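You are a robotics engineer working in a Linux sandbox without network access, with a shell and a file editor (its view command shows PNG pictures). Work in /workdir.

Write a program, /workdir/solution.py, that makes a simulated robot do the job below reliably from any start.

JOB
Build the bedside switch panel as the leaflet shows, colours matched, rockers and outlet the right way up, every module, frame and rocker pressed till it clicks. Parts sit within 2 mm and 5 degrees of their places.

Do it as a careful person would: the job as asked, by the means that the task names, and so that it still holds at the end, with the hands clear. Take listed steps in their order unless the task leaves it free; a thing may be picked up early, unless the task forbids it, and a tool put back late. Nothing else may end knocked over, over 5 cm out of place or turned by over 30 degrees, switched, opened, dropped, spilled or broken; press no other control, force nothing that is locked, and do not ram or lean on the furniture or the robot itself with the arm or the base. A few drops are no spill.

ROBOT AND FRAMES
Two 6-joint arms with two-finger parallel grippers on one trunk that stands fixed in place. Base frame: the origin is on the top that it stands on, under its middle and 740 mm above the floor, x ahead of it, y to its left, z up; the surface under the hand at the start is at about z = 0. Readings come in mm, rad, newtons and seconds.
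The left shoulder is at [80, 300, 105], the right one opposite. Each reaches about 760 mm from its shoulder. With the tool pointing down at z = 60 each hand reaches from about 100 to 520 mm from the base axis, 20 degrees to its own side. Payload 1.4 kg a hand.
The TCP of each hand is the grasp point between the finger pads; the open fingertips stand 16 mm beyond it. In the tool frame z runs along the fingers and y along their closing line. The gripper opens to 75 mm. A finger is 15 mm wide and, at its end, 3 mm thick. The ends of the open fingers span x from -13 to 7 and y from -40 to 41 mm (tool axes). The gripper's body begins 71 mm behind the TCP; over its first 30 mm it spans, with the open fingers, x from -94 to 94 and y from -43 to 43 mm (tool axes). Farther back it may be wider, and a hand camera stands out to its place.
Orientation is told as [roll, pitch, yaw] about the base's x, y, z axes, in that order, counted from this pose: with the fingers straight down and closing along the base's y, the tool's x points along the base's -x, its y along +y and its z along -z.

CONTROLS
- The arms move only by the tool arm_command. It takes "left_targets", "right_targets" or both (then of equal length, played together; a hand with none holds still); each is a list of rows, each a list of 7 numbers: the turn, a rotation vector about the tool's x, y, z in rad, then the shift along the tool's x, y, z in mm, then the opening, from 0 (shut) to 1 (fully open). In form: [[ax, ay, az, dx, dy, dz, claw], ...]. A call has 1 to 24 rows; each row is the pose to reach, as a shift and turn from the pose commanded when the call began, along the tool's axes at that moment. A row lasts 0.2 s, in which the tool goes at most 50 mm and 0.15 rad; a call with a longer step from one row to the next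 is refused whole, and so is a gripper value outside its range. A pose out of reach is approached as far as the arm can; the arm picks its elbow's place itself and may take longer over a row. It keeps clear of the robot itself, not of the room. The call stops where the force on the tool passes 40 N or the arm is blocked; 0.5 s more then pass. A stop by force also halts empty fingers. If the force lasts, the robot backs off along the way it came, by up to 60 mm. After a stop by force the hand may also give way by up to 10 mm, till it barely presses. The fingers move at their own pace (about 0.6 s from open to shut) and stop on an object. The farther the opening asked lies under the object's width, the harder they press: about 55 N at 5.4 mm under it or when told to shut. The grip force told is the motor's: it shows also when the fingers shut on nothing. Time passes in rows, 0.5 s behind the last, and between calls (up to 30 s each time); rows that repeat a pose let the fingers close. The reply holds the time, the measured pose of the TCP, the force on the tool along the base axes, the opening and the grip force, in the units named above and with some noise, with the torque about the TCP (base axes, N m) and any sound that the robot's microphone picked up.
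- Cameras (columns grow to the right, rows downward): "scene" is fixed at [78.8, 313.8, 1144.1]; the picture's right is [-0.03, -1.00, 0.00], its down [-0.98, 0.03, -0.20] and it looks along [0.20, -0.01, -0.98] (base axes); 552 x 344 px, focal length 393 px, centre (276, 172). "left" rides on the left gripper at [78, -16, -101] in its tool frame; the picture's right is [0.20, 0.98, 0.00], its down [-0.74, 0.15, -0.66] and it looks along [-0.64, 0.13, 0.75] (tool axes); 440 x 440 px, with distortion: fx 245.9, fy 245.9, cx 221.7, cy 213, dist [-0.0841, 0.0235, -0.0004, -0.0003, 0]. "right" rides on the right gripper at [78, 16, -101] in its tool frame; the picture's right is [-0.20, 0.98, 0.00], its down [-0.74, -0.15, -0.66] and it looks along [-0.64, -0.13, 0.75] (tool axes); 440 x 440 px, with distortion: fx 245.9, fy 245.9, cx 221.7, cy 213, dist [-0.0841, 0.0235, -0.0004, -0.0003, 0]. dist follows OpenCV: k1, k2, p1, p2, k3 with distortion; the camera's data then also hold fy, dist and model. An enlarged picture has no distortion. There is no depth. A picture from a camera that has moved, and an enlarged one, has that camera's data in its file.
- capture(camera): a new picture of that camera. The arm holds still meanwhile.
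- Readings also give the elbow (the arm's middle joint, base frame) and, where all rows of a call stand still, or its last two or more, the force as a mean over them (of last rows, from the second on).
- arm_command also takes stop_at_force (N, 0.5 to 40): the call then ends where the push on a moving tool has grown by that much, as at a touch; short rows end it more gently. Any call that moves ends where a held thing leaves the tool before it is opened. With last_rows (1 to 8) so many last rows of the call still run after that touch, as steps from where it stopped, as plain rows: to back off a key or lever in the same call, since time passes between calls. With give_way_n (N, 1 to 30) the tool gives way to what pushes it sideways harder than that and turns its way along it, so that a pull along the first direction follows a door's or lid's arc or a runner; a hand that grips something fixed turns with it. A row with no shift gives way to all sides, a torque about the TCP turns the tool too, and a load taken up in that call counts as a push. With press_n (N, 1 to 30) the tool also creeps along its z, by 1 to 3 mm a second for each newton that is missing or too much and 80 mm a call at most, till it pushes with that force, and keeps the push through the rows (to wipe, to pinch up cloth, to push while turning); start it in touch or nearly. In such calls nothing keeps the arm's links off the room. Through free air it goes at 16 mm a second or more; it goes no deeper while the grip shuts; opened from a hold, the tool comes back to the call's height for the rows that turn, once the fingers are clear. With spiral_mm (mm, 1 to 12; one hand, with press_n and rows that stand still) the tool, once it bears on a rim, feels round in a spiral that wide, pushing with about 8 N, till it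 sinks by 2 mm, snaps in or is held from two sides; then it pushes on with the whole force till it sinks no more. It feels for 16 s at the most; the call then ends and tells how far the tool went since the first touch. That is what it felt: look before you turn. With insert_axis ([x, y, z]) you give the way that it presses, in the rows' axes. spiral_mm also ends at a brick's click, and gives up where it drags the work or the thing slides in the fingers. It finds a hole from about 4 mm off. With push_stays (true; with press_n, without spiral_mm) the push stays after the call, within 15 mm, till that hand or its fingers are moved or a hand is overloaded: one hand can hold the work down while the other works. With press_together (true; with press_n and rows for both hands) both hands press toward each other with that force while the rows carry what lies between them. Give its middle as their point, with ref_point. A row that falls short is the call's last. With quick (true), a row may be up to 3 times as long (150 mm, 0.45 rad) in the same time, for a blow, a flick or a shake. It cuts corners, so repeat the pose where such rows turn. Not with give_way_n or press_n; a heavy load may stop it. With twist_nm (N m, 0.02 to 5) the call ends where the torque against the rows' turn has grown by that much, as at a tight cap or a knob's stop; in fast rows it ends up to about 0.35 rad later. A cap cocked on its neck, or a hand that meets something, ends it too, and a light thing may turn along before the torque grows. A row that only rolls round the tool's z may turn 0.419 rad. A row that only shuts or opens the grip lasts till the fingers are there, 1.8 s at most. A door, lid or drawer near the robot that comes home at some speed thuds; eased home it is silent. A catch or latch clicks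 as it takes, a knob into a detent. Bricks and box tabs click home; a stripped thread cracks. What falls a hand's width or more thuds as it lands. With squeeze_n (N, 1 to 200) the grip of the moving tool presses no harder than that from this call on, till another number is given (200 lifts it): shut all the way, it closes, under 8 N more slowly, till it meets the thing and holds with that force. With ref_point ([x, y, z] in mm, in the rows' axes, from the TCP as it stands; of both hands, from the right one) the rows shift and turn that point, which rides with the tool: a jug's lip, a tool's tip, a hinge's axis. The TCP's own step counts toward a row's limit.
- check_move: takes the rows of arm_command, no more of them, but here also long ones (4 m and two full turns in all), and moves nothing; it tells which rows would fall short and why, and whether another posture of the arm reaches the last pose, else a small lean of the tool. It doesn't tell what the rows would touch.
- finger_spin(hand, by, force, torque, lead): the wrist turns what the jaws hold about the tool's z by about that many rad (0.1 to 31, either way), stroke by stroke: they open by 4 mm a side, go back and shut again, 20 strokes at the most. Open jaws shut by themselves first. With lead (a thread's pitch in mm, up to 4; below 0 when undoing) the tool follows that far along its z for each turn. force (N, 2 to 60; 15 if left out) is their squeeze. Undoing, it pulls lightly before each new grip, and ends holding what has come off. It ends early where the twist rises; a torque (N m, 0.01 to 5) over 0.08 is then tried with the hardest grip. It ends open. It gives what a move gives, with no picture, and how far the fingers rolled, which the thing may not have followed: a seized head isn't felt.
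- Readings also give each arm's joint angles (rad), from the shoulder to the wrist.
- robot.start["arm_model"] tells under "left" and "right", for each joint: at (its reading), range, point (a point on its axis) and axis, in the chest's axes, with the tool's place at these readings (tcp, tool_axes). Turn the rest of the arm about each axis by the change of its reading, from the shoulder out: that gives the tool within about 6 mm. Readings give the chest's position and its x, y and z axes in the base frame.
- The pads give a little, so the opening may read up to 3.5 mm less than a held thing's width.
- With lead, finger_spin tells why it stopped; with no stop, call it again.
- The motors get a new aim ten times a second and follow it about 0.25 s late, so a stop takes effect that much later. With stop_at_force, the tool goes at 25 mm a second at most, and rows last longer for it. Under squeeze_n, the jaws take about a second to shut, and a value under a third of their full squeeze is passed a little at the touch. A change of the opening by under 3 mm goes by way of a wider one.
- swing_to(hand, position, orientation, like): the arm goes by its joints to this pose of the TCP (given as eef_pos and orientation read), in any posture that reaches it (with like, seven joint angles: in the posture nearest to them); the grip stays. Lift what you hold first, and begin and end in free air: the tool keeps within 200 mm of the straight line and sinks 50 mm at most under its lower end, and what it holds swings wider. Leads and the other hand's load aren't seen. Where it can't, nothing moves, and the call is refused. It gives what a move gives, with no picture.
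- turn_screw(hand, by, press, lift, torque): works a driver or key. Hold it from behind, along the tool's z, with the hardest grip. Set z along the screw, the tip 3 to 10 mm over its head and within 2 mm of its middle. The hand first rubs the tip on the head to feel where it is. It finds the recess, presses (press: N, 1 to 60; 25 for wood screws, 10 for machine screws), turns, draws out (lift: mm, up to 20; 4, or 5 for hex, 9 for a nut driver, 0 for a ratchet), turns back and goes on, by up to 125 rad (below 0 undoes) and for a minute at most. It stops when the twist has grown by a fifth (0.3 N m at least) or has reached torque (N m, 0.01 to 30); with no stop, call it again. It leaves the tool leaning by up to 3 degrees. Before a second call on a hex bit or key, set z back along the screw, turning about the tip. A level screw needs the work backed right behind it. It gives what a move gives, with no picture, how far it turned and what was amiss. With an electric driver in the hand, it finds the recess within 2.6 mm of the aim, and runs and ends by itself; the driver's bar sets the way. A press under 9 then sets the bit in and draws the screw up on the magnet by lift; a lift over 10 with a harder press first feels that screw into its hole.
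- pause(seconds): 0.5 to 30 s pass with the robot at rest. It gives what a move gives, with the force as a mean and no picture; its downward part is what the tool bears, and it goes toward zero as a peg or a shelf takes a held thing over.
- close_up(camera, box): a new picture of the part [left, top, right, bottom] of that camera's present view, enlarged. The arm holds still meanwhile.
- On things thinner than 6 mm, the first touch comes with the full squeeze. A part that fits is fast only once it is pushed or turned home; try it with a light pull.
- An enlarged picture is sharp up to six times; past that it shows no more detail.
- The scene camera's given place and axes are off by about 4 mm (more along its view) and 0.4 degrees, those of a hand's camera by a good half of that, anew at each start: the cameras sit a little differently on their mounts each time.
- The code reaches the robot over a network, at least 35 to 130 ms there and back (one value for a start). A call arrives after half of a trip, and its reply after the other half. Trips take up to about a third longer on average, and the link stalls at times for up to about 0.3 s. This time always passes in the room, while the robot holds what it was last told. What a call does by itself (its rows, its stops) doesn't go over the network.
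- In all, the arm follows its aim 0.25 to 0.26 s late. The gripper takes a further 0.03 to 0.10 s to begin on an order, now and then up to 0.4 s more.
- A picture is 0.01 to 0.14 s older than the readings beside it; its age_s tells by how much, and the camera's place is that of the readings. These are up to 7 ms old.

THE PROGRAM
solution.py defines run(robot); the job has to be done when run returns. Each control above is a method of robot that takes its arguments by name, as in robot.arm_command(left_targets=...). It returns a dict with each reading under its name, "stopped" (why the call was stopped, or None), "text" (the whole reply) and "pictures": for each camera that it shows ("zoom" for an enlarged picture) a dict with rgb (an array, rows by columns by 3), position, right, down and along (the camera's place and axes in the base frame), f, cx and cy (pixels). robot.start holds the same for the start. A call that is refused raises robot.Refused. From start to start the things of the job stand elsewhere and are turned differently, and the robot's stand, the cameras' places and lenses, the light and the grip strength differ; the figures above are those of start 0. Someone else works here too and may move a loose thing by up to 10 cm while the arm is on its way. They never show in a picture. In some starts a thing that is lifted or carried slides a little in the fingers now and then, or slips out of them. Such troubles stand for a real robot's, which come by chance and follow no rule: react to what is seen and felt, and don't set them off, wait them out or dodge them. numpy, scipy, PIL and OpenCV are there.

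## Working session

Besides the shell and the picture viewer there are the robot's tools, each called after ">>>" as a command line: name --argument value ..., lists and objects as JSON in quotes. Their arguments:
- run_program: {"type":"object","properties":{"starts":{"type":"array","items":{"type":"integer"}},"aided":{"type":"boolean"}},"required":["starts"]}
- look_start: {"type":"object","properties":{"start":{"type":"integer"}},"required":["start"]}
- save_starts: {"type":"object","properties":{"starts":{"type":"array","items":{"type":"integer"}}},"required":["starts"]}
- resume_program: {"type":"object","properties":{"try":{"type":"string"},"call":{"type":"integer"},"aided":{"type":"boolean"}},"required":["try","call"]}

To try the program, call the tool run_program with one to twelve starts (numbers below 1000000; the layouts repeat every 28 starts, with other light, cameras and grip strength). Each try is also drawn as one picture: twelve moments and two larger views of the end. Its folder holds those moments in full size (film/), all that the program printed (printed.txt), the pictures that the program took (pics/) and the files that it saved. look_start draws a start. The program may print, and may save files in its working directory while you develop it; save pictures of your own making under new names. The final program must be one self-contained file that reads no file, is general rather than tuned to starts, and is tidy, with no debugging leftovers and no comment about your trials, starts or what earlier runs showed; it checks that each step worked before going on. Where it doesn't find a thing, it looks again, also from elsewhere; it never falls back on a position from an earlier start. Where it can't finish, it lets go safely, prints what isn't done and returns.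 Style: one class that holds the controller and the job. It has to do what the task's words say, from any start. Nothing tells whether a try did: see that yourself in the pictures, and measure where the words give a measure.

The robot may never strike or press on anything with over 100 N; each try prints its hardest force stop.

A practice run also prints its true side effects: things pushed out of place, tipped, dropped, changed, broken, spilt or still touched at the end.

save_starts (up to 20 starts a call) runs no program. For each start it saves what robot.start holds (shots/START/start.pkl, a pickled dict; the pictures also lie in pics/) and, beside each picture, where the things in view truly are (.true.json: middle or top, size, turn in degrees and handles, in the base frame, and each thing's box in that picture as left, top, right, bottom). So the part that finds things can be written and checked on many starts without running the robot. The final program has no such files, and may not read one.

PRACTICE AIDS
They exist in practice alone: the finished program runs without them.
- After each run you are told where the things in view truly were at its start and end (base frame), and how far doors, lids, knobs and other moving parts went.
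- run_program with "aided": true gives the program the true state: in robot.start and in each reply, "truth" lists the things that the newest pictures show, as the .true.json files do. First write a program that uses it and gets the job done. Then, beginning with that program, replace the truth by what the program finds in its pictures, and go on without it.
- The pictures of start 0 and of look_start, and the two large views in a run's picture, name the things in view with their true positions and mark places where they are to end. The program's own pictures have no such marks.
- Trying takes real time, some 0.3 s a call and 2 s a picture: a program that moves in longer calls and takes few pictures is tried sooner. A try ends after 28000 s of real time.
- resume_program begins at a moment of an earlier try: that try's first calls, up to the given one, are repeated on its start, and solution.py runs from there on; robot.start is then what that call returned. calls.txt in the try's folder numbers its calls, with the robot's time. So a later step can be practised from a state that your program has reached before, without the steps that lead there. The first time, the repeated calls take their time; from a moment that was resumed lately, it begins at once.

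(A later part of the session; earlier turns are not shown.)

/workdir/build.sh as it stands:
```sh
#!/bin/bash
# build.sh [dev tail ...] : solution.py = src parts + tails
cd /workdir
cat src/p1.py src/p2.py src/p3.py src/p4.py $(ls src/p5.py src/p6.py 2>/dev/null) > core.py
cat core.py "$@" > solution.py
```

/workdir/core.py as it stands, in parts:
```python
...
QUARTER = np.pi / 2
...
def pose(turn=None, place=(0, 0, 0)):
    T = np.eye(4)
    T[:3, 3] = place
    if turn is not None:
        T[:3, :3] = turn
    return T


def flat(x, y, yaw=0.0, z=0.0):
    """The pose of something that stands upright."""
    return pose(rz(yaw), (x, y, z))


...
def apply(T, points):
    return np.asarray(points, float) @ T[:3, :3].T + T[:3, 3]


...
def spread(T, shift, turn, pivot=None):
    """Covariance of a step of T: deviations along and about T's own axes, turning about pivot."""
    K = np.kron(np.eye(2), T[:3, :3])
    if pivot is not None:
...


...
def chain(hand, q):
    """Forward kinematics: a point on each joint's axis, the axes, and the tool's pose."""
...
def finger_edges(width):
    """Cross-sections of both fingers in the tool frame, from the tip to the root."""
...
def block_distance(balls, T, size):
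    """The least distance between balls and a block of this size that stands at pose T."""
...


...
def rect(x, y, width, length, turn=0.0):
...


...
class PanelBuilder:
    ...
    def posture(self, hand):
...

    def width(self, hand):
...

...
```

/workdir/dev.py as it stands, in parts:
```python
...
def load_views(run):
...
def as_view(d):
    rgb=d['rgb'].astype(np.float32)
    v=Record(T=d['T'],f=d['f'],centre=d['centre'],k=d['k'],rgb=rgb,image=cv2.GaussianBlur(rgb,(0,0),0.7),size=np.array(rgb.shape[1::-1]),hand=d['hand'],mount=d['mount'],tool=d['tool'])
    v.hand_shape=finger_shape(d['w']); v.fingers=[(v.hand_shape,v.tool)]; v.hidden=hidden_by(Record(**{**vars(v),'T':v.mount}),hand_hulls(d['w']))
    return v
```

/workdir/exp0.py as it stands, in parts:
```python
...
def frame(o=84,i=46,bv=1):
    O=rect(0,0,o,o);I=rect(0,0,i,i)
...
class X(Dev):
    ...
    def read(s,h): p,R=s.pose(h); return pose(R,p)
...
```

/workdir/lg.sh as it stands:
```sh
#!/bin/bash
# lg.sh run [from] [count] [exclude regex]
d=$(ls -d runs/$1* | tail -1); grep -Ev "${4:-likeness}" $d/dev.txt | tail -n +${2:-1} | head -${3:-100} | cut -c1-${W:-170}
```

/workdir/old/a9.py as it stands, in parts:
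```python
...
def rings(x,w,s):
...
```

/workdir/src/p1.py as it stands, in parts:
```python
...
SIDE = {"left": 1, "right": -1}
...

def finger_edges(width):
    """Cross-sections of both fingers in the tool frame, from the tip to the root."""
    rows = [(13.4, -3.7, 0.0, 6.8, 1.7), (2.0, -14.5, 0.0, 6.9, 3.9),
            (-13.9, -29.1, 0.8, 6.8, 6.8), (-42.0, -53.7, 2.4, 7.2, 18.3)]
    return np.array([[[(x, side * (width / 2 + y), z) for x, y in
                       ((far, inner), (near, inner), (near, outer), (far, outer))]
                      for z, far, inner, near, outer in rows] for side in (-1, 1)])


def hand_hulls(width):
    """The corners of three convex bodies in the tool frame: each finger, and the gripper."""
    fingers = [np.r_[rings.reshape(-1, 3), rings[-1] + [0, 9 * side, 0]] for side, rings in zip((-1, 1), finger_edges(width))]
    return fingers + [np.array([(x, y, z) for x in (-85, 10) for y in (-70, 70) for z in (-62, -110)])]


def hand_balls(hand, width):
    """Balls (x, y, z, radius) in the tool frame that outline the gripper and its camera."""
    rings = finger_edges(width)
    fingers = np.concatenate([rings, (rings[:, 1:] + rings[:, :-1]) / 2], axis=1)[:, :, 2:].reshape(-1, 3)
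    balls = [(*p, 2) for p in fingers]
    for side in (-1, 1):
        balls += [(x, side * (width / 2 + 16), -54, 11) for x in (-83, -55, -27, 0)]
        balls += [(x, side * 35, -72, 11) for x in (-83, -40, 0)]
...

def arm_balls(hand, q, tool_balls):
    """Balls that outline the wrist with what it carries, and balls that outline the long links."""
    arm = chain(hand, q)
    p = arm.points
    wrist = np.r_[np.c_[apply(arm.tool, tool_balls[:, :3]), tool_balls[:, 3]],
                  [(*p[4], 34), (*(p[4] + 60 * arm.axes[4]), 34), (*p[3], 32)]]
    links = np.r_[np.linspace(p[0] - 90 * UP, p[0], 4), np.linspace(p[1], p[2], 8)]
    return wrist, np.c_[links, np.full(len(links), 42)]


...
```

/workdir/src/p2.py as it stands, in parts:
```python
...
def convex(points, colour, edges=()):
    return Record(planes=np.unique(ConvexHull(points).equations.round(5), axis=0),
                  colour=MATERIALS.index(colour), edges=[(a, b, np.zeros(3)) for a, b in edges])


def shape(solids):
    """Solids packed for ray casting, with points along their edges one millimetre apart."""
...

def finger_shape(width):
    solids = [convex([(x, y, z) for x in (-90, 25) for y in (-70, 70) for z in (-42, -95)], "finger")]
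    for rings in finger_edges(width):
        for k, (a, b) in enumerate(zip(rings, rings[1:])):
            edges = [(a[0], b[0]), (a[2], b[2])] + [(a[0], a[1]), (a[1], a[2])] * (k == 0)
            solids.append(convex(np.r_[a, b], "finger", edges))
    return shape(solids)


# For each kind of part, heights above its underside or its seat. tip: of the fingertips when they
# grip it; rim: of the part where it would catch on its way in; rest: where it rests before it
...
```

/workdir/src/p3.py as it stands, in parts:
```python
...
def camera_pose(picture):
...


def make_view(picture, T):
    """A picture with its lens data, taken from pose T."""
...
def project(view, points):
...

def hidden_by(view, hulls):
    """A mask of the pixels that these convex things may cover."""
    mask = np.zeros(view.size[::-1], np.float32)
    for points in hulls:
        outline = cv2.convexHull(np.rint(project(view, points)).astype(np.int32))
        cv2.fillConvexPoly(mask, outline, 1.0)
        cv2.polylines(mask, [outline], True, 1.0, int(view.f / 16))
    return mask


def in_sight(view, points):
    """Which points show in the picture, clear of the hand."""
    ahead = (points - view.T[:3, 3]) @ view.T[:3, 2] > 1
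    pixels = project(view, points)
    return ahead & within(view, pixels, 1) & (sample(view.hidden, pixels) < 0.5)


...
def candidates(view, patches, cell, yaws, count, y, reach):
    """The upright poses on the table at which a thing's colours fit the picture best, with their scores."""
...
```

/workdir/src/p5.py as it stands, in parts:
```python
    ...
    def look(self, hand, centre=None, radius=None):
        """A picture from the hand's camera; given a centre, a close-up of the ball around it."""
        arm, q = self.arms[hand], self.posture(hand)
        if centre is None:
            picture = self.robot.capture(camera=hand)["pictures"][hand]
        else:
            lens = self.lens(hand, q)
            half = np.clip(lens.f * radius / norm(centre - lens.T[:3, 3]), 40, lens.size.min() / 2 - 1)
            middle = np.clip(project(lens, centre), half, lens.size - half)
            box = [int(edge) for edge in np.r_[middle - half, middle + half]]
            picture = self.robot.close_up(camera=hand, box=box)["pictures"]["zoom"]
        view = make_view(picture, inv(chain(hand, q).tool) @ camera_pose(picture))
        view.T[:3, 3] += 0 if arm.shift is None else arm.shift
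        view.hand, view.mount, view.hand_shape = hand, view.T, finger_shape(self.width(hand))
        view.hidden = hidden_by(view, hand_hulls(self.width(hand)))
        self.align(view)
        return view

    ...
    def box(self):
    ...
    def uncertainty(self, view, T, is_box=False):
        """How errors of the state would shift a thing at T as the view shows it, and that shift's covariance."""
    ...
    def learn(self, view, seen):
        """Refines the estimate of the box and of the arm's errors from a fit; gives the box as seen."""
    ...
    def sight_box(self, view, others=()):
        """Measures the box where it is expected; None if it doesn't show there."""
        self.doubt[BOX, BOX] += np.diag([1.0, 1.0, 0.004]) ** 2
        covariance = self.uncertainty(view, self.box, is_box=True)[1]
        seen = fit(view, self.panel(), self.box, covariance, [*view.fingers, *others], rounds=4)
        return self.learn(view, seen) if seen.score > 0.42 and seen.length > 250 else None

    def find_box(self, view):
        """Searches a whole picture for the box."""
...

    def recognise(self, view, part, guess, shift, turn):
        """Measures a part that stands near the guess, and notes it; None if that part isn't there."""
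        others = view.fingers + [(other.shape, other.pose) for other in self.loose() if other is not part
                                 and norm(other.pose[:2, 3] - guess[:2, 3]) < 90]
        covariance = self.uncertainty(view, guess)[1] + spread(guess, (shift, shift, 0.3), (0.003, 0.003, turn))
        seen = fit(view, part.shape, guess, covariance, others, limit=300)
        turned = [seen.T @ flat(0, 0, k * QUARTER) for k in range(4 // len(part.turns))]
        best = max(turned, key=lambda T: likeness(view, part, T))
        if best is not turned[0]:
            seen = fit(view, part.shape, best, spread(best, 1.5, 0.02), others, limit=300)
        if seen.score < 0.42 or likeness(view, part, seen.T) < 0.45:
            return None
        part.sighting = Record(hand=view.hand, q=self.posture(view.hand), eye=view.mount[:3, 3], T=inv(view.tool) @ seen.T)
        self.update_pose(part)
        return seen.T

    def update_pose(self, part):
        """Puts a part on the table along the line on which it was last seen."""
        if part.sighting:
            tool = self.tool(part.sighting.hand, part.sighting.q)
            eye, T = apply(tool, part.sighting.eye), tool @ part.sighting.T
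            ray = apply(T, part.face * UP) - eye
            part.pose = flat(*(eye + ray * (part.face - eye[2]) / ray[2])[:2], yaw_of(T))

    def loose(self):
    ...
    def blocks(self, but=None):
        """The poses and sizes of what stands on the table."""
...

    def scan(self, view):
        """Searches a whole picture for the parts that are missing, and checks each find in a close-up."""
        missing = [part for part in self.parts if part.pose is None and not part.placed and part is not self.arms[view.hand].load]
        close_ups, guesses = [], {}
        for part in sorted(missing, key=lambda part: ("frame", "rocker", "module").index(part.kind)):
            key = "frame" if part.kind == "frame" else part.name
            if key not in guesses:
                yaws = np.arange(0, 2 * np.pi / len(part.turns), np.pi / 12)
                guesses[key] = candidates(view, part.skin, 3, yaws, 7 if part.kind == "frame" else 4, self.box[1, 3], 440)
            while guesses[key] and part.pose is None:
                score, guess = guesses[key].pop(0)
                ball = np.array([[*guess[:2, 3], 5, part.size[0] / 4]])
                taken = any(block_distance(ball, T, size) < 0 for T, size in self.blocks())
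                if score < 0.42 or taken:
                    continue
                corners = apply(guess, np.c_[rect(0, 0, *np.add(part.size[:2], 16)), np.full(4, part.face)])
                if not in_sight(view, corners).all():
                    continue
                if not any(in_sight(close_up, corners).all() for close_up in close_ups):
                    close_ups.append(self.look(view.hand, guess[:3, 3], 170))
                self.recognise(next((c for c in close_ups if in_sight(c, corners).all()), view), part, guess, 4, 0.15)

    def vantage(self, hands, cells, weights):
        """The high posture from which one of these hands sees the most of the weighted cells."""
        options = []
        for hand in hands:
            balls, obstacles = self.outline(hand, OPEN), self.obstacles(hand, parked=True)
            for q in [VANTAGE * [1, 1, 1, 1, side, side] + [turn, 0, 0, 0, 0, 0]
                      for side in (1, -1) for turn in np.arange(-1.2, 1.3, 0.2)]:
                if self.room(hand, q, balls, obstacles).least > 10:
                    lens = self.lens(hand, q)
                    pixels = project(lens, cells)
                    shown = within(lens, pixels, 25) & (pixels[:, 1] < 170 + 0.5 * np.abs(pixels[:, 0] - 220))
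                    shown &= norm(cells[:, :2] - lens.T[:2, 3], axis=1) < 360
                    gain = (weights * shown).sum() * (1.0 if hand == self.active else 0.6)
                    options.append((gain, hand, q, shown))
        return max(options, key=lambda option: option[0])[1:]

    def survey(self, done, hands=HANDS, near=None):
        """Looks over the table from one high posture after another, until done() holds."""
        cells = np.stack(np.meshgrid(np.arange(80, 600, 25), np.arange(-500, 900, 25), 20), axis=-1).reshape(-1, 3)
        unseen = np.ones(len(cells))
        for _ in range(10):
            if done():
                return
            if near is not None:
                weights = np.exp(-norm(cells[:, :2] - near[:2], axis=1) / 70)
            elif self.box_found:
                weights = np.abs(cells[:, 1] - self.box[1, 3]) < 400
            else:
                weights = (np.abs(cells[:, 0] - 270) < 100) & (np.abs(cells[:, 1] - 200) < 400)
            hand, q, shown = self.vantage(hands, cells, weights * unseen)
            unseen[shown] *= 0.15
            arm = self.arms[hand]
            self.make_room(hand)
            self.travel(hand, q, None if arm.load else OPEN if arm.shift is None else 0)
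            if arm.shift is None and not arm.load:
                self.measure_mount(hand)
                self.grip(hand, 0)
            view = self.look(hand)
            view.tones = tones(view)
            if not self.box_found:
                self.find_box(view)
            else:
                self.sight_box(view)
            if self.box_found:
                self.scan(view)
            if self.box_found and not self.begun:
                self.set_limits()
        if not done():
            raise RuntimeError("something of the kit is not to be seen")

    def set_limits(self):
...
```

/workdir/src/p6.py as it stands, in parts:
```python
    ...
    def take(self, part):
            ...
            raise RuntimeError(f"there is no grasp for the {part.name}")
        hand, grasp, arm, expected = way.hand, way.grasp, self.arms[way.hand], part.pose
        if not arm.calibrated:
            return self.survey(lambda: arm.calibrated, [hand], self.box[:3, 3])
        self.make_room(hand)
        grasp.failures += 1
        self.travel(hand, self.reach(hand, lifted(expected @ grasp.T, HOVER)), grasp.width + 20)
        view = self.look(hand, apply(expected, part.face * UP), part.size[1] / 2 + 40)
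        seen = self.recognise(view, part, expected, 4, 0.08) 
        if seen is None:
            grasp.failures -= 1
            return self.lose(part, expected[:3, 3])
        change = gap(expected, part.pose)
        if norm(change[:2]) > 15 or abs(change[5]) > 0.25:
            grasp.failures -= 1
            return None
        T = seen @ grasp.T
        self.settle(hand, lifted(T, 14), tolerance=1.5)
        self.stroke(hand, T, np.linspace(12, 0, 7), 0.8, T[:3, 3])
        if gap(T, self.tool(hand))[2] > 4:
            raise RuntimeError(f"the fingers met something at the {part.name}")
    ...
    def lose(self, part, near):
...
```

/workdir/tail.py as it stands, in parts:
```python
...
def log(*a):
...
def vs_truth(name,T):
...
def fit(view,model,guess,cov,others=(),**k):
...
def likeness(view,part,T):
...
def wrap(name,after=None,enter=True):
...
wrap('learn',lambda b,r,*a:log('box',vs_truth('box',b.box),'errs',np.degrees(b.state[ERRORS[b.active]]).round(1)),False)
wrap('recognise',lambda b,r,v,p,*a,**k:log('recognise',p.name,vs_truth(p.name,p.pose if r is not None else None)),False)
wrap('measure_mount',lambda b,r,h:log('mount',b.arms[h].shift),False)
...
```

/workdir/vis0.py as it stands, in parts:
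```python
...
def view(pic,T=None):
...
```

View /workdir/v/o.png

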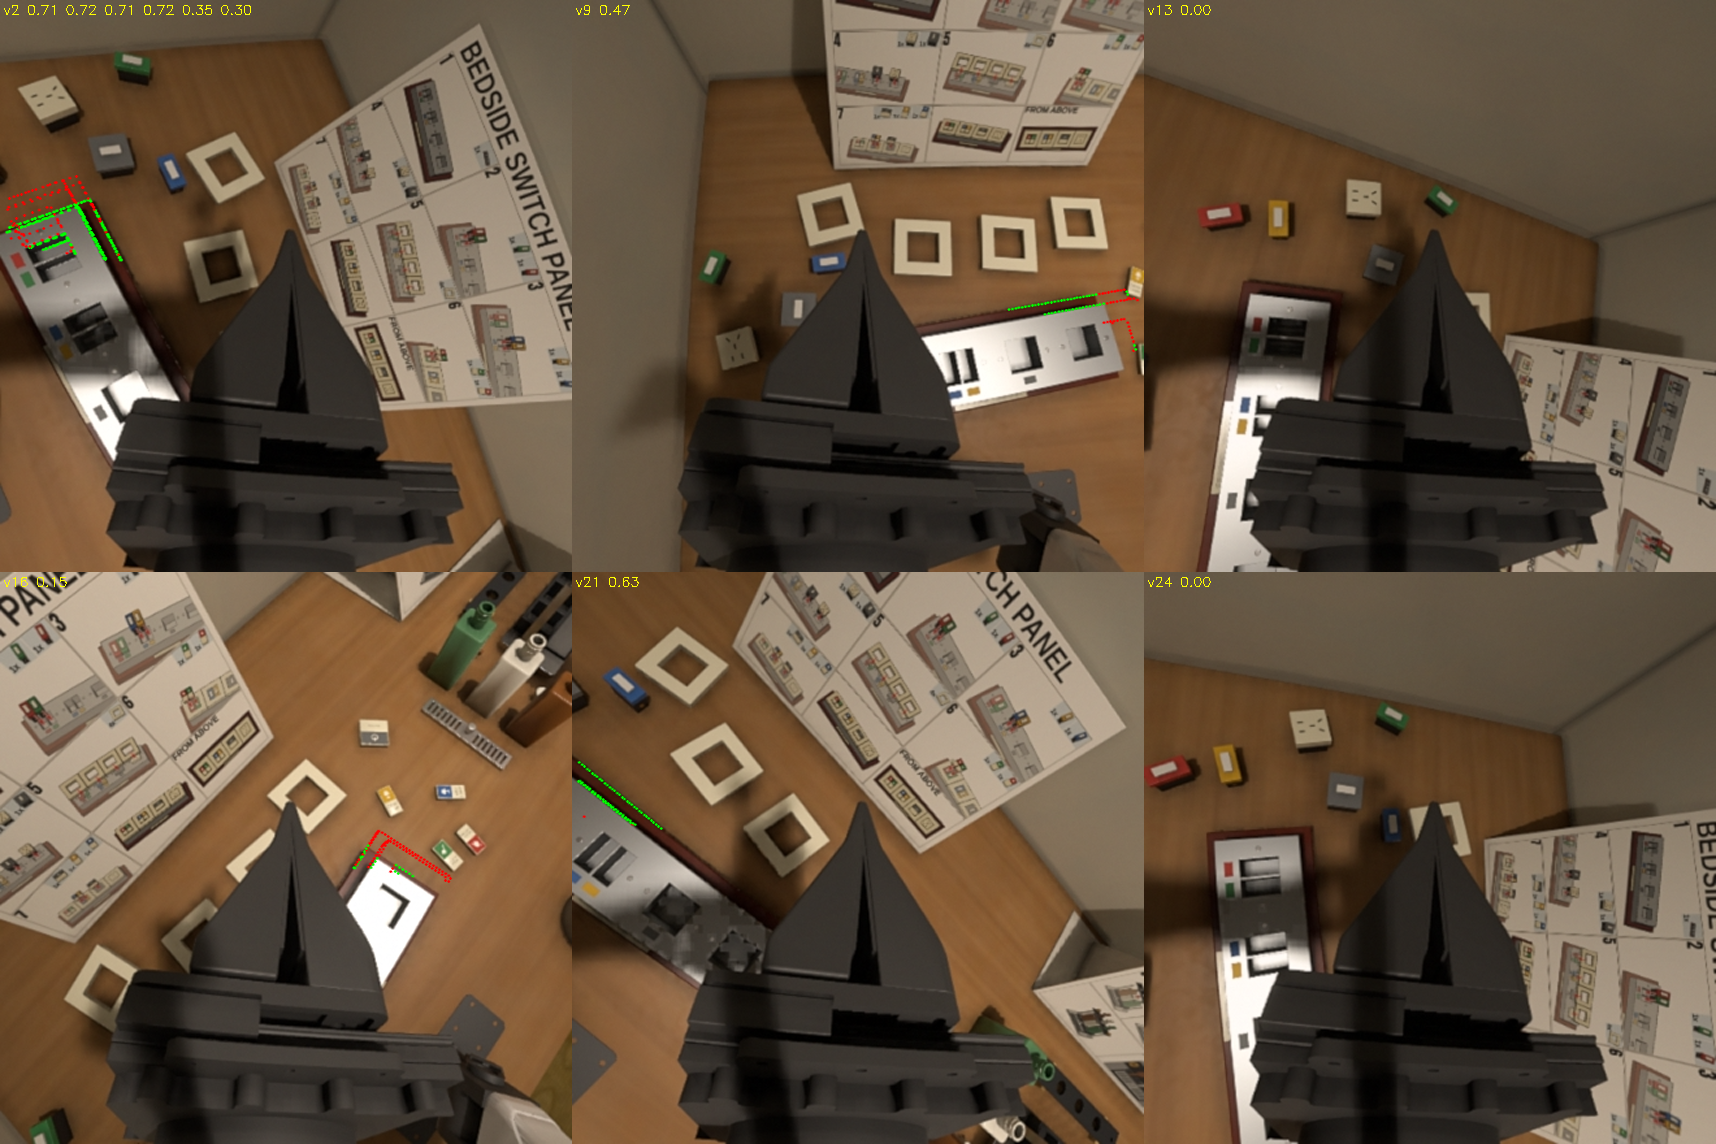

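```bash
cd /workdir && export OMP_NUM_THREADS=1; cat > a.py <<'EOF'
from dev import *
V=load_views('018'); L=pickle.load(open('runs/016_start28/log.pkl','rb'))['log']
def hulls(width):
    fingers = [np.r_[rings.reshape(-1, 3), rings[-1] + [0, 9 * side, -4]] for side, rings in zip((-1, 1), finger_edges(width))]
    return fingers + [np.array([(x, y, z) for x in (-60, 9) for y in (-max(47,width/2+28), max(47,width/2+28)) for z in (-44, -72)]), np.array([(x, y, z) for x in (-60, 9) for y in (-47,47) for z in (-60, -110)])]
ims=[]
def draw(v,w):
    im=cv2.resize(np.clip(v.rgb[...,::-1]*1.5,0,255).astype(np.uint8),None,fx=1.5,fy=1.5)
    for h,c in zip(hulls(w),[(0,255,0),(0,255,0),(0,0,255),(255,0,0)]):
        h=np.concatenate([np.linspace(a,b,8) for a in h for b in h])
        cv2.polylines(im,[cv2.convexHull(np.rint(project(v,h)*1.5).astype(np.int32))],True,c,1)
    ims.append(im)
for i in (13,4):
    v=as_view(V[i]); v.T=v.mount; draw(v,V[i]['w'])
l=L[0]; v=make_view(l['pic'],inv(chain(l['h'],l['q']).tool)@camera_pose(l['pic'])); v.T[:3,3]+=[-1.7,1.2,1.6]; draw(v,l['w'])
cv2.imwrite('v/o.png',np.hstack(ims))
EOF
python3 a.py
```

```text
(no output)
```

View /workdir/v/o.png

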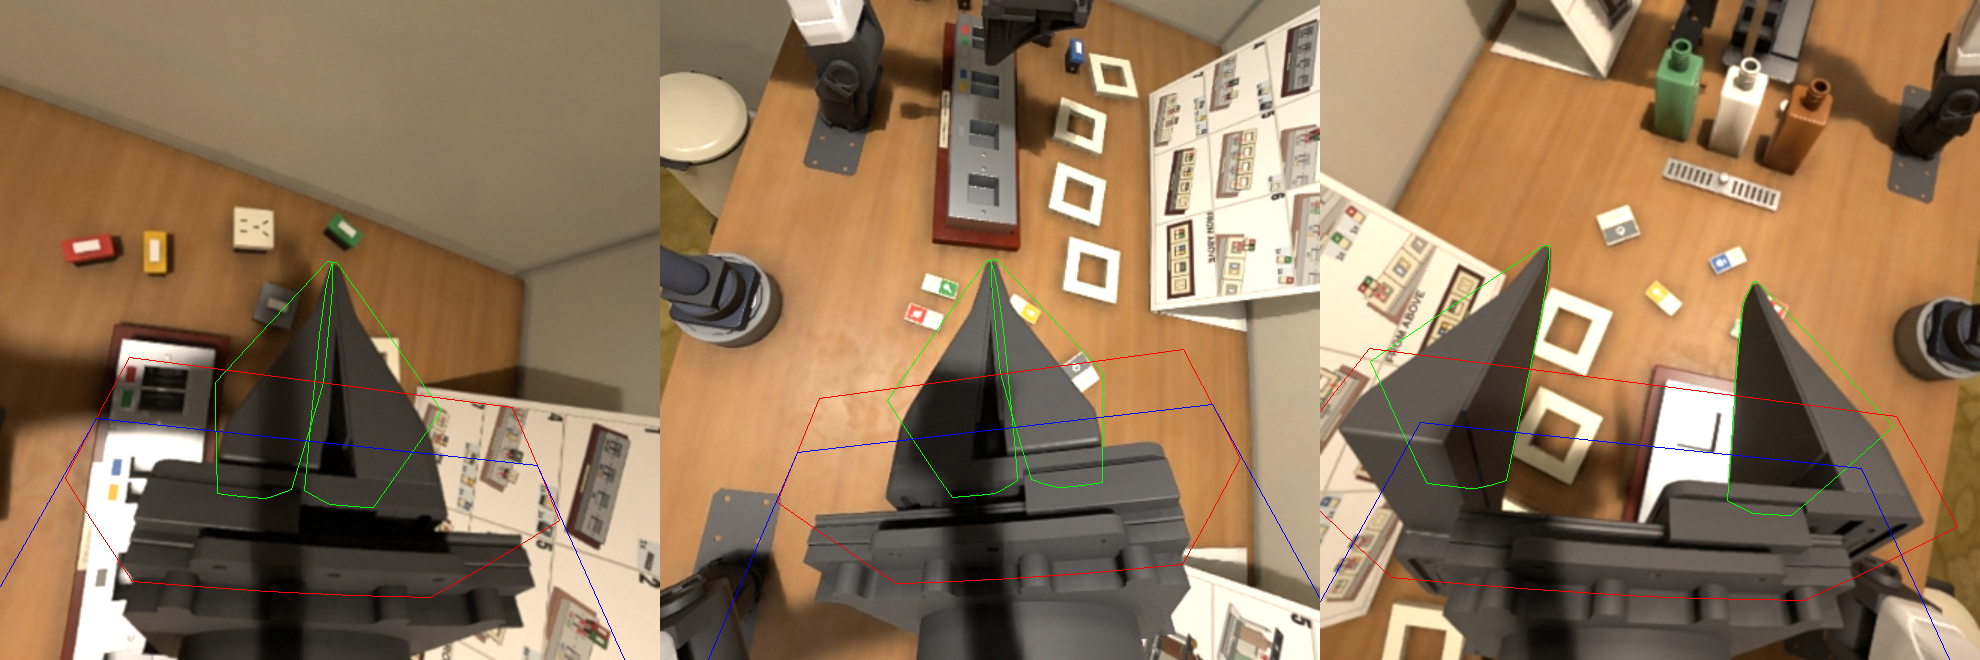

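```bash
cd /workdir && export OMP_NUM_THREADS=1; python3 - <<'EOF'
s=open('src/p1.py').read()
a=s.index('def finger_edges'); b=s.index('def arm_balls')
s=s[:a]+'''def finger_edges(width):
    """Cross-sections of both fingers in the tool frame, from the tip to the root."""
    rows = [(13.4, -3.7, 0.0, 6.8, 1.7), (2.0, -14.5, 0.0, 6.9, 3.9), (-13.9, -29.1, 0.8, 6.8, 6.8),
            (-42.0, -53.7, 2.4, 7.2, 18.3), (-64.0, -72.0, 2.4, 7.2, 28.0)]
    return np.array([[[(x, side * (width / 2 + y), z) for x, y in
                       ((far, inner), (near, inner), (near, outer), (far, outer))]
                      for z, far, inner, near, outer in rows] for side in (-1, 1)])


def hand_balls(hand, width):
    """Balls (x, y, z, radius) in the tool frame that outline the gripper and its camera."""
    rings = finger_edges(width)[:, :4]
    fingers = np.concatenate([rings, (rings[:, 1:] + rings[:, :-1]) / 2], axis=1)[:, :, 2:].reshape(-1, 3)
    balls = [(*p, 2) for p in fingers]
    for side in (-1, 1):
        balls += [(x, side * (width / 2 + 16), -54, 11) for x in (-83, -55, -27, 0)]
        balls += [(x, side * 35, -72, 11) for x in (-83, -40, 0)]
    return np.array(balls + [(-44, 0, -105, 34), (88, -16 * SIDE[hand], -106, 20),
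                             (45, -8 * SIDE[hand], -115, 8)], float)


'''+s[b:]
open('src/p1.py','w').write(s)
s=open('src/p2.py').read()
a=s.index('def finger_shape'); b=s.index('# For each kind of part')
s=s[:a]+'''def hand_solids(width):
    """The gripper as convex solids in the tool frame; only the fingers' front parts have edges."""
    solids = [convex(np.array([(x, y, z) for x in (-80, 7) for y in (-44, 44) for z in (-64, -100)]), "finger")]
    for rings in finger_edges(width):
        for k, (a, b) in enumerate(zip(rings, rings[1:])):
            edges = [(a[0], b[0]), (a[2], b[2])] * (k < 3) + [(a[0], a[1]), (a[1], a[2])] * (k == 0)
            solids.append(convex(np.r_[a, b], "finger", edges))
    return solids


'''+s[b:]
s=s.replace("""    return Record(planes=np.unique(ConvexHull(points).equations.round(5), axis=0),
""","""    return Record(planes=np.unique(ConvexHull(points).equations.round(5), axis=0), corners=points,
""")
open('src/p2.py','w').write(s)
s=open('src/p3.py').read()
a=s.index('def hidden_by'); b=s.index('def in_sight')
s=s[:a]+'''def hidden_by(view, solids):
    """A mask of the pixels that these convex solids may cover."""
    mask = np.zeros(view.size[::-1], np.float32)
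    for solid in solids:
        outline = cv2.convexHull(np.rint(project(view, solid.corners)).astype(np.int32))
        cv2.fillConvexPoly(mask, outline, 1.0)
        cv2.polylines(mask, [outline], True, 1.0, int(view.f / 25))
    return mask


'''+s[b:]
open('src/p3.py','w').write(s)
s=open('src/p5.py').read()
s=s.replace("""        view.hand, view.mount, view.hand_shape = hand, view.T, finger_shape(self.width(hand))
        view.hidden = hidden_by(view, hand_hulls(self.width(hand)))""","""        solids = hand_solids(self.width(hand))
        view.hand, view.mount, view.hand_shape, view.hidden = hand, view.T, shape(solids), hidden_by(view, solids)""")
open('src/p5.py','w').write(s)
s=open('dev.py').read()
s=s.replace("finger_shape(d['w'])","shape(hand_solids(d['w']))").replace("hand_hulls(d['w'])","hand_solids(d['w'])")
open('dev.py','w').write(s)
EOF
./build.sh tail.py; cat > a.py <<'EOF'
from dev import *
V=load_views('018'); L=pickle.load(open('runs/016_start28/log.pkl','rb'))['log']
ims=[]
def draw(v,w):
    im=np.clip(v.rgb[...,::-1]*1.5,0,255); im[...,1]+=60*hidden_by(v,hand_solids(w)); ims.append(np.clip(im,0,255).astype(np.uint8))
for i in (13,4):
    v=as_view(V[i]); v.T=v.mount; draw(v,V[i]['w'])
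l=L[0]; v=make_view(l['pic'],inv(chain(l['h'],l['q']).tool)@camera_pose(l['pic'])); v.T[:3,3]+=[-1.7,1.2,1.6]; draw(v,l['w'])
cv2.imwrite('v/o.png',np.hstack(ims))
EOF
python3 a.py
```

```text
(no output)
```

View /workdir/v/o.png

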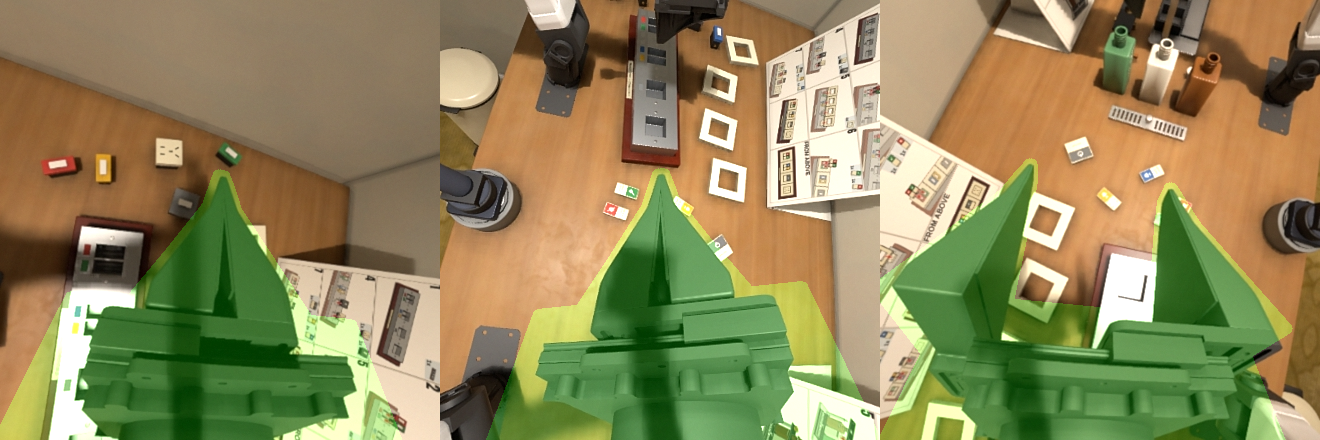

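```bash
cd /workdir && export OMP_NUM_THREADS=1; python3 - <<'EOF'
s=open('src/p5.py').read()
a=s.index('    def recognise'); b=s.index('    def update_pose')
s=s[:a]+'''    def recognise(self, view, part, guess, shift, turn):
        """Measures a part that stands near the guess; None if that part isn't there."""
        others = view.fingers + [(other.shape, other.pose) for other in self.loose() if other is not part
                                 and norm(other.pose[:2, 3] - guess[:2, 3]) < 90]
        covariance = self.uncertainty(view, guess)[1] + spread(guess, (shift, shift, 0.3), (0.003, 0.003, turn))
        seen = fit(view, part.shape, guess, covariance, others, limit=300)
        turned = [seen.T @ flat(0, 0, k * QUARTER) for k in range(4 // len(part.turns))]
        best = max(turned, key=lambda T: likeness(view, part, T))
        if best is not turned[0]:
            seen = fit(view, part.shape, best, spread(best, 1.5, 0.02), others, limit=300)
        alike = likeness(view, part, seen.T)
        if seen.score < 0.4 or alike < 0.5:
            return None
        return Record(part=part, merit=seen.score + alike, hand=view.hand, q=self.posture(view.hand),
                      eye=view.mount[:3, 3], T=inv(view.tool) @ seen.T, seen=seen.T)

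    def note(self, sighting):
        sighting.part.sighting = sighting
        self.update_pose(sighting.part)

'''+s[b:]
a=s.index('    def scan'); b=s.index('    def vantage')
s=s[:a]+'''    def occupied(self, T):
        return any(block_distance(np.array([[*T[:2, 3], 5, 8]]), *block) < 0 for block in self.blocks())

    def scan(self, view):
        """Searches a whole picture for the parts that are missing, and checks each find in a close-up."""
        missing = [part for part in self.parts
                   if part.pose is None and not part.placed and part is not self.arms[view.hand].load]
        frames = [part for part in missing if part.kind == "frame"]
        close_ups, sightings = [], []
        for part in [part for part in missing if part.kind != "frame"] + frames[:1]:
            yaws = np.arange(0, 2 * np.pi / len(part.turns), np.pi / 12)
            for score, guess in candidates(view, part.skin, 3, yaws, 6, self.box[1, 3], 440):
                corners = apply(guess, np.c_[rect(0, 0, *np.add(part.size[:2], 10)), np.full(4, part.face)])
                if score < 0.42 or self.occupied(guess) or not in_sight(view, corners).all():
                    continue
                if not any(in_sight(close_up, corners).all() for close_up in close_ups):
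                    close_ups.append(self.look(view.hand, guess[:3, 3], 170))
                sharpest = next((close_up for close_up in close_ups if in_sight(close_up, corners).all()), view)
                sightings.append(self.recognise(sharpest, part, guess, 4, 0.15))
        for sighting in sorted(filter(None, sightings), key=lambda sighting: -sighting.merit):
            if sighting.part.kind == "frame":
                sighting.part = next((frame for frame in frames if frame.pose is None), frames[0])
            if sighting.part.pose is None and not self.occupied(sighting.seen):
                self.note(sighting)

'''+s[b:]
s=s.replace("""        return self.learn(view, seen) if seen.score > 0.42 and seen.length > 250 else None""","""        return self.learn(view, seen) if seen.score > 0.42 and seen.length > 450 else None""")
s=s.replace("""            if not self.box_found:
                self.find_box(view)
            else:
                self.sight_box(view)
""","""            if not self.box_found or self.sight_box(view) is None:
                self.find_box(view)
""")
s=s.replace("""                return
            if near is not None:""","""                break
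            if near is not None:""").replace("""        if not done():
            raise RuntimeError("something of the kit is not to be seen")
""","")
open('src/p5.py','w').write(s)
s=open('src/p6.py').read()
s=s.replace("""        seen = self.recognise(view, part, expected, 4, 0.08) 
        if seen is None:
            grasp.failures -= 1
            return self.lose(part, expected[:3, 3])
""","""        sighting = self.recognise(view, part, expected, 4, 0.08)
        if sighting is None:
            grasp.failures -= 1
            return self.lose(part, expected[:3, 3])
        self.note(sighting)
        seen = sighting.seen
""")
open('src/p6.py','w').write(s)
s=open('tail.py').read()
s=s.replace("""wrap('recognise',lambda b,r,v,p,*a,**k:log('recognise',p.name,vs_truth(p.name,p.pose if r is not None else None)),False)""",
"""wrap('recognise',lambda b,r,v,p,*a,**k:log('recognise',p.name,r and '%.2f'%r.merit,vs_truth(p.name,r and r.seen)),False)
wrap('note',lambda b,r,s:log('note',s.part.name,'%.2f'%s.merit,vs_truth(s.part.name,s.part.pose)),False)""")
open('tail.py','w').write(s)
EOF
./build.sh tail.py; python3 -c "import solution"
```

```text
(no output)
```

>>> run_program --starts '[28]' --aided true

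```text
start 28: the program ran to its end; ended at 784 s after 338 calls; force stops 0; side effects: wash bottle tipped; wash bottle was pushed out of place; picture: runs/019_start28/film.png
truly, at the start (base frame, mm): switch box middle [250.0, 321.0, 26.0], turned -84.0 degrees; red switch module middle [127.0, 571.0, 18.0], turned 118.0 degrees; do-not-disturb rocker middle [218.0, 23.0, 5.0], turned 79.0 degrees; green switch module middle [395.0, 684.0, 18.0], turned -112.0 degrees; make-up-room rocker middle [232.0, 67.0, 5.0], turned -98.0 degrees; blue switch module middle [393.0, 522.0, 18.0], turned -175.0 degrees; bed lamp rocker middle [284.0, -18.0, 5.0], turned -47.0 degrees; yellow switch module middle [189.0, 586.0, 18.0], turned 16.0 degrees; desk lamp rocker middle [347.0, 57.0, 5.0], turned -114.0 degrees; grey switch module middle [330.0, 564.0, 18.0], turned -94.0 degrees; master rocker middle [434.0, -19.0, 5.0], turned 40.0 degrees; outlet module middle [283.0, 646.0, 18.0], turned 104.0 degrees; cover frame middle [474.0, 519.0, 6.0], turned 102.0 degrees; cover frame middle [415.0, 385.0, 6.0], turned -95.0 degrees; cover frame middle [416.0, 254.0, 6.0], turned -97.0 degrees; cover frame middle [446.0, 133.0, 6.0], turned -93.0 degrees
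truly, at the end (base frame, mm): switch box middle [250.0, 321.0, 26.0], turned -84.0 degrees; red switch module middle [234.0, 460.0, 46.0], turned 96.0 degrees; do-not-disturb rocker middle [218.0, 23.0, 5.0], turned 79.0 degrees; green switch module middle [237.0, 438.0, 46.0], turned -84.0 degrees; make-up-room rocker middle [232.0, 67.0, 5.0], turned -98.0 degrees; blue switch module middle [244.0, 375.0, 46.0], turned 97.0 degrees; bed lamp rocker middle [284.0, -18.0, 5.0], turned -47.0 degrees; yellow switch module middle [247.0, 352.0, 46.0], turned -83.0 degrees; desk lamp rocker middle [347.0, 57.0, 5.0], turned -114.0 degrees; grey switch module middle [255.0, 278.0, 46.0], turned 96.0 degrees; master rocker middle [436.0, -18.0, 5.0], turned 42.0 degrees; cover frame middle [342.0, 486.0, 17.0], turned 59.0 degrees; cover frame middle [415.0, 385.0, 6.0], turned -95.0 degrees; cover frame middle [416.0, 254.0, 6.0], turned -97.0 degrees; cover frame middle [446.0, 133.0, 6.0], turned -93.0 degrees; shampoo bottle middle [252.0, -195.0, 65.0], turned -90.0 degrees
frame 1: the left arm stopped: stopped in row 15 (left hand): the held thing left the tool; the commanded pose is now the measured one
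Not done: frame 1, frame 2, frame 3, frame 4, red rocker, green rocker, blue rocker, yellow rocker, grey rocker
```

```bash
cd /workdir && W=150 ./lg.sh 019 1 120 "likeness|None|look v.* f [3-9]|fit v[0-9] |fit v1[0-9] |recognise"
```

```text
   0     0 survey .
   0     0   resync left
   2     6   travelled left [-0.   -0.21  0.01 -0.25 -0.86  1.83] [327. 146. 340.]
   3     6   mount [-1.55  1.19  1.1 ]
   4     8   grip 0 -> 0.0
   5     8   look v1 left f 246
   7    20   travelled left [-0.4  -0.21  0.01 -0.25  0.86 -1.83] [365. 339. 340.]
   8    20   look v2 left f 246
   8    20   box (251 312 0 -86deg) err 1.0 -8.8 -1.9deg foot 0 tilt 0 errs [ 0.   0.2  0.2  0.7 -1.2 -0.2  0.1  0.4]
  14    20   note frame 1 1.58 (484 502 0 11deg) err 10.2 -16.8 -1.4deg foot 0 tilt 0
  14    20   note grey module 1.56 (341 552 0 85deg) err 10.9 -12.4 -1.4deg foot 0 tilt 0
  14    20   note outlet 1.50 (296 633 0 102deg) err 13.3 -13.4 -2.2deg foot 0 tilt 0
  14    20   note green module 1.48 (410 668 0 67deg) err 14.7 -16.2 -0.8deg foot 0 tilt 0
  14    20   note blue module 1.46 (402 508 0 2deg) err 9.4 -14.2 -3.0deg foot 0 tilt 0
  16    43   travelled left [ 1.   -0.21  0.01 -0.25 -0.86  1.83] [334. 438. 341.]
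  17    43   look v9 left f 246
  17    43   box (236 318 0 -84deg) err -14.4 -2.8 -0.1deg foot 0 tilt 0 errs [ 0.1 -1.1  1.   3.5 -0.5  2.   0.2  0.4]
  21    43   note frame 2 1.54 (429 131 0 -4deg) err -17.5 -1.8 -0.8deg foot 0 tilt 0
  21    43   note frame 3 1.49 (401 251 0 83deg) err -15.2 -3.3 -0.0deg foot 0 tilt 0
  21    43   note green rocker 1.42 (215 69 0 -98deg) err -16.7 1.9 0.2deg foot 0 tilt 0
  21    43   note grey rocker 1.42 (416 -18 0 40deg) err -18.5 1.3 -0.2deg foot 0 tilt 0
  21    43   note yellow rocker 1.27 (330 58 0 -115deg) err -17.4 1.2 -0.9deg foot 0 tilt 0
  23    58   travelled left [ 0.2  -0.21  0.01 -0.25  0.86 -1.83] [276. 501. 335.]
  24    58   look v14 left f 246
  24    58   box (236 318 0 -84deg) err -14.2 -2.9 -0.2deg foot 0 tilt 0 errs [ 0.1 -1.1  1.3  3.3 -0.7  1.9  0.2  0.4]
  27    58   note red module 1.57 (116 569 0 117deg) err -11.5 -1.9 -0.6deg foot 0 tilt 0
  27    58   note yellow module 1.48 (177 584 0 15deg) err -11.6 -2.4 -0.8deg foot 0 tilt 0
  28    66   travelled left [-1.2  -0.21  0.01 -0.25  0.86 -1.83] [295. 121. 333.]
  29    66   look v18 left f 246
  29    66   box (235 318 0 -84deg) err -14.8 -3.2 -0.3deg foot 0 tilt 0 errs [ 0.  -1.2  1.6  3.2 -0.6  1.9  0.2  0.4]
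  31    66   fit v20 n1568 score 0.16 len 507 step [-0.9 -2.7  0. ] [ 0.1  0.  -5.1]
  33    75   travelled left [ 0.   -0.45  0.45 -0.3   0.    0.  ] [219. 297. 157.]
  33    75   resync right
  35    82   travelled right [ 0.2  -0.21  0.01 -0.25  0.86 -1.83] [290. -96. 341.]
  36    82   fit v21 n264 score 0.72 len 236 step [ 0.5  2.5 -1.5] [ 0.1 -0.  -0.1]
  36    82   mount [-0.26 -0.2  -2.9 ]
  37    84   grip 0 -> 0.0
  38    84   look v22 right f 246
  38    84   fit v22 n9888 score 0.61 len 2990 step [-16.4   1.2   5.9] [ 1.   6.6 -0.6]
  38    84   box (235 319 0 -83deg) err -14.6 -1.6 0.9deg foot 0 tilt 0 errs [ 2.  -1.1 -0.4 -2.8 -1.7  1.2  0.2  0.4]
  39    84   fit v23 n354 score 0.52 len 271 step [-1.6  0.3  0.9] [0.2 0.5 3.8]
  39    84   fit v23 n354 score 0.66 len 260 step [-1.2  1.9 -3.2] [ 0.4  0.5 -1.7]
  40    84   fit v24 n1568 score 0.63 len 822 step [ 3.8 10.5 -7.8] [ 0.   2.1 -5.1]
  40    84   fit v24 n1568 score 0.26 len 698 step [ 4.9  2.5 -4.1] [-0.2  0.2  7.4]
  40    84   fit v24 n1568 score 0.27 len 629 step [-6.6  9.3 -4.4] [0.  0.6 8.2]
  40    84   note blue rocker 1.49 (272 -20 0 -47deg) err -12.2 -2.5 0.3deg foot 0 tilt 0
  40    84   note frame 4 1.32 (395 376 0 -5deg) err -20.0 -8.7 -0.1deg foot 0 tilt 0
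  40    84   note red rocker 1.31 (205 21 0 79deg) err -12.7 -2.0 -0.2deg foot 0 tilt 0
  40    84 take red module
  40    84   way left turn 0 tilt 0.0 effort 0.7
  42    94   travelled right [ 0.   -0.45  0.45 -0.3   0.    0.  ] [ 250. -299.  169.]
  43    99   travelled left [ 1.46  0.19  0.28 -0.53  0.01  0.56] [112. 571.  67.]
  44    99   fit v25 n712 score 0.60 len 364 step [-2.6 -1.5  4.8] [ 1.  0. -0.]
  44    99   note red module 1.40 (107 570 0 118deg) err -20.1 -1.1 0.3deg foot 0 tilt 0
  45   105   settled miss [ 0.  0. -0.] [-0.1  0.  -0.1]
  46   107   stroke to h 0.0 F 0.8: at [-0.4 -0.1  0.2] [ 0.2  0.  -0.1] force [0.1, -0.1, 0.7] w 65.0
  47   109   grip 0 -> 43.8
  47   109 insert left (-140 0 28)
  48   113   travelled left [ 0.91 -0.04  0.35 -0.37  0.01  0.73] [217. 459. 112.]
  49   113   fit v26 n712 score 0.58 len 326 step [-1.2 -0.3  1.5] [ 0.8  0.3 -0.1]
  49   113   held off [-0.4  0.5 -1.4] [ 0.  -0.9 -0. ]
  49   113   fit v26 n9888 score 0.68 len 869 step [-2.4 -0.1  1.8] [0.4 0.1 0.1]
  49   113   box (234 319 0 -83deg) err -16.1 -2.2 1.0deg foot 0 tilt 0 errs [ 0.9 -0.8  1.7  3.1 -0.6  2.1  0.2  0.4]
  49   113   line_up left (-140 0 28) (233 319 1)
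  51   124     settled miss [0.5 0.7 0. ] [ 0.1 -0.   0.1]
  52   124     fit v27 n712 score 0.61 len 325 step [-0.   0.5  0.1] [0.3 0.  0. ]
  52   124     held off [-1.   0.5 -1.5] [ 0.  -1.2 -0. ]
  52   124     fit v27 n9888 score 0.72 len 794 step [-0.6  0.7 -0.7] [0.3 0.1 0.1]
  54   135     settled miss [-0.4 -0.6  0.7] [ 0.  0. -0.]
  55   135     fit v28 n712 score 0.61 len 325 step [ 0.6 -0.3  0. ] [-0.1 -0.2  0. ]
  55   135     held off [-0.6 -0.1 -1.5] [ 0.2 -1.1 -0.1]
  55   135     fit v28 n9888 score 0.71 len 795 step [ 0.4 -0.3 -0. ] [ 0.1 -0.  -0.1]
  56   139   stroke to h 18.0 F 3.0: at [-0.4  0.4 16.9] [0.1 0.1 0.2] force [0.5, 0.4, 0.8] w 43.8
  57   142   ! arm_command {'heard': 'snap'}
  57   142   stroke to h 0.0 F 24.0: at [-1.2  1.  -1.6] [ 0.2  0.1 -0.1] force [-1.7, -1.5, 21.3] w 43.8
  58   144   stroke to h 0.0 F 1.0: at [ 0.2 -0.3  0.3] [ 0.1 -0.1 -0.2] force [-1.2, -0.2, 0.4] w 43.8
  59   145   grip 52 -> 51.9
  60   147   stroke to h 18.0 F 0.0: at [ 0.2 -0.9 16.8] [-0.  -0.   0.1] force [-0.8, -0.1, -0.7] w 51.9
  60   147 take green module
  60   147   way left turn 0 tilt 0.68 effort 6.0
  61   151   travelled left [ 0.8   0.45  0.   -1.18  0.26  0.28] [376. 672.  70.]
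  62   151   fit v29 n712 score 0.52 len 388 step [-5.9  4.  -4.3] [-0.4  0.6 -1. ]
  62   151   note green module 1.31 (370 675 0 69deg) err -24.6 -8.5 0.7deg foot 0 tilt 0
  63   157   settled miss [0.6 0.3 0.3] [ 0.1 -0.2  0.1]
  64   159   stroke to h 0.0 F 0.8: at [-1.4 -2.2 -0.2] [-0.5  0.3  0.1] force [-0.3, -0.1, -0.1] w 64.6
  65   161   grip 0 -> 43.4
  65   161 put_down left (135 85 0)
  67   172   travelled left [-1.28 -0.64  1.   -1.08  0.07  0.03] [132.  92.  66.]
  68   172   fit v30 n712 score 0.62 len 287 step [ 2.6 -1.7  0.3] [-0.9 -0.8  0.2]
  68   172   held off [-5.1  1.1  1.8] [-0.3 -1.7 -0. ]
  69   175   stroke to h -2.0 F 3.0: at [-1.5 -0.5  0.9] [-0.5  0.4 -0.1] force [0.3, 0.5, 4.3] w 43.4
  70   176   stroke to h 0.0 F 0.5: at [ 0.  -0.9  0.6] [-0.2 -0.  -0. ] force [-0.3, -0.6, 0.7] w 43.4
  71   178   grip 61 -> 61.9
  71   178 take green module
  71   178   way left turn 0 tilt 0.0 effort 0.0
  72   182   travelled left [-1.25  0.05  0.43 -0.55  0.01  0.02] [131.  83.  67.]
  73   182   fit v31 n712 score 0.53 len 356 step [-1.   1.9  3. ] [-0.4 -0.2  0.2]
  73   182   note green module 1.23 (133 84 0 -67deg) err -13.9 2.3 1.5deg foot 0 tilt 0
  74   187   settled miss [ 0.2 -0.9  0.1] [-0.1  0.1  0.1]
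  75   190   stroke to h 0.0 F 0.8: at [-0.1 -0.7  1.1] [-0.3  0.   0.1] force [0.4, 0.9, 0.7] w 65.4
  76   191   grip 0 -> 44.0
  76   191 insert left (-118 0 28)
  78   199   travelled left [ 0.85 -0.11  0.39 -0.34  0.01  0.8 ] [220. 436. 118.]
  79   199   fit v32 n712 score 0.57 len 327 step [ 0.4 -0.1  1.5] [ 1.1 -0.9 -0.3]
  79   199   held off [ 0.3 -0.1 -1.9] [ 0.8 -0.8  0.4]
  79   199   fit v32 n10600 score 0.72 len 892 step [-0.9  1.6  0.6] [0.3 0.1 0.1]
  79   199   box (233 319 0 -83deg) err -16.7 -1.6 1.1deg foot 0 tilt 0 errs [ 0.9 -0.7  1.7  3.  -0.6  2.1  0.2  0.4]
  79   199   line_up left (-118 0 28) (233 320 0)
  80   205     settled miss [-0.   0.  -0.1] [ 0.  -0.1  0.1]
  81   205     fit v33 n712 score 0.65 len 327 step [ 0.2 -0.   0. ] [-0.2 -0.3 -0.2]
  81   205     held off [ 0.4 -0.3 -1.9] [ 1.1 -0.5  0.6]
  81   205     fit v33 n10600 score 0.71 len 835 step [-0.5 -0.8  0.1] [ 0.1  0.1 -0.2]
  82   211     settled miss [ 0.  -0.4 -0.1] [0.1 0.1 0. ]
  83   211     fit v34 n712 score 0.66 len 327 step [-0.2  0.3 -0.3] [0.4 0.2 0.3]
  83   211     held off [ 0.  -0.2 -1.6] [ 0.9 -0.9  0.3]
  83   211     fit v34 n10600 score 0.74 len 837 step [-0.2  0.4 -0.3] [ 0.1 -0.   0. ]
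  84   216   stroke to h 18.0 F 3.0: at [-0.2  0.3 16.4] [ 0.1  0.1 -0.2] force [0.5, -0.1, 0.8] w 44.0
  85   219   ! arm_command {'heard': 'snap'}
  85   219   stroke to h 0.0 F 24.0: at [-1.1  1.5 -1.4] [ 0.5  0.3 -0. ] force [0.7, -0.6, 21.4] w 44.0
  86   221   stroke to h 0.0 F 1.0: at [-0.1 -0.1  0.6] [ 0.1  0.1 -0.1] force [0.8, 0.4, 0.4] w 44.0
```

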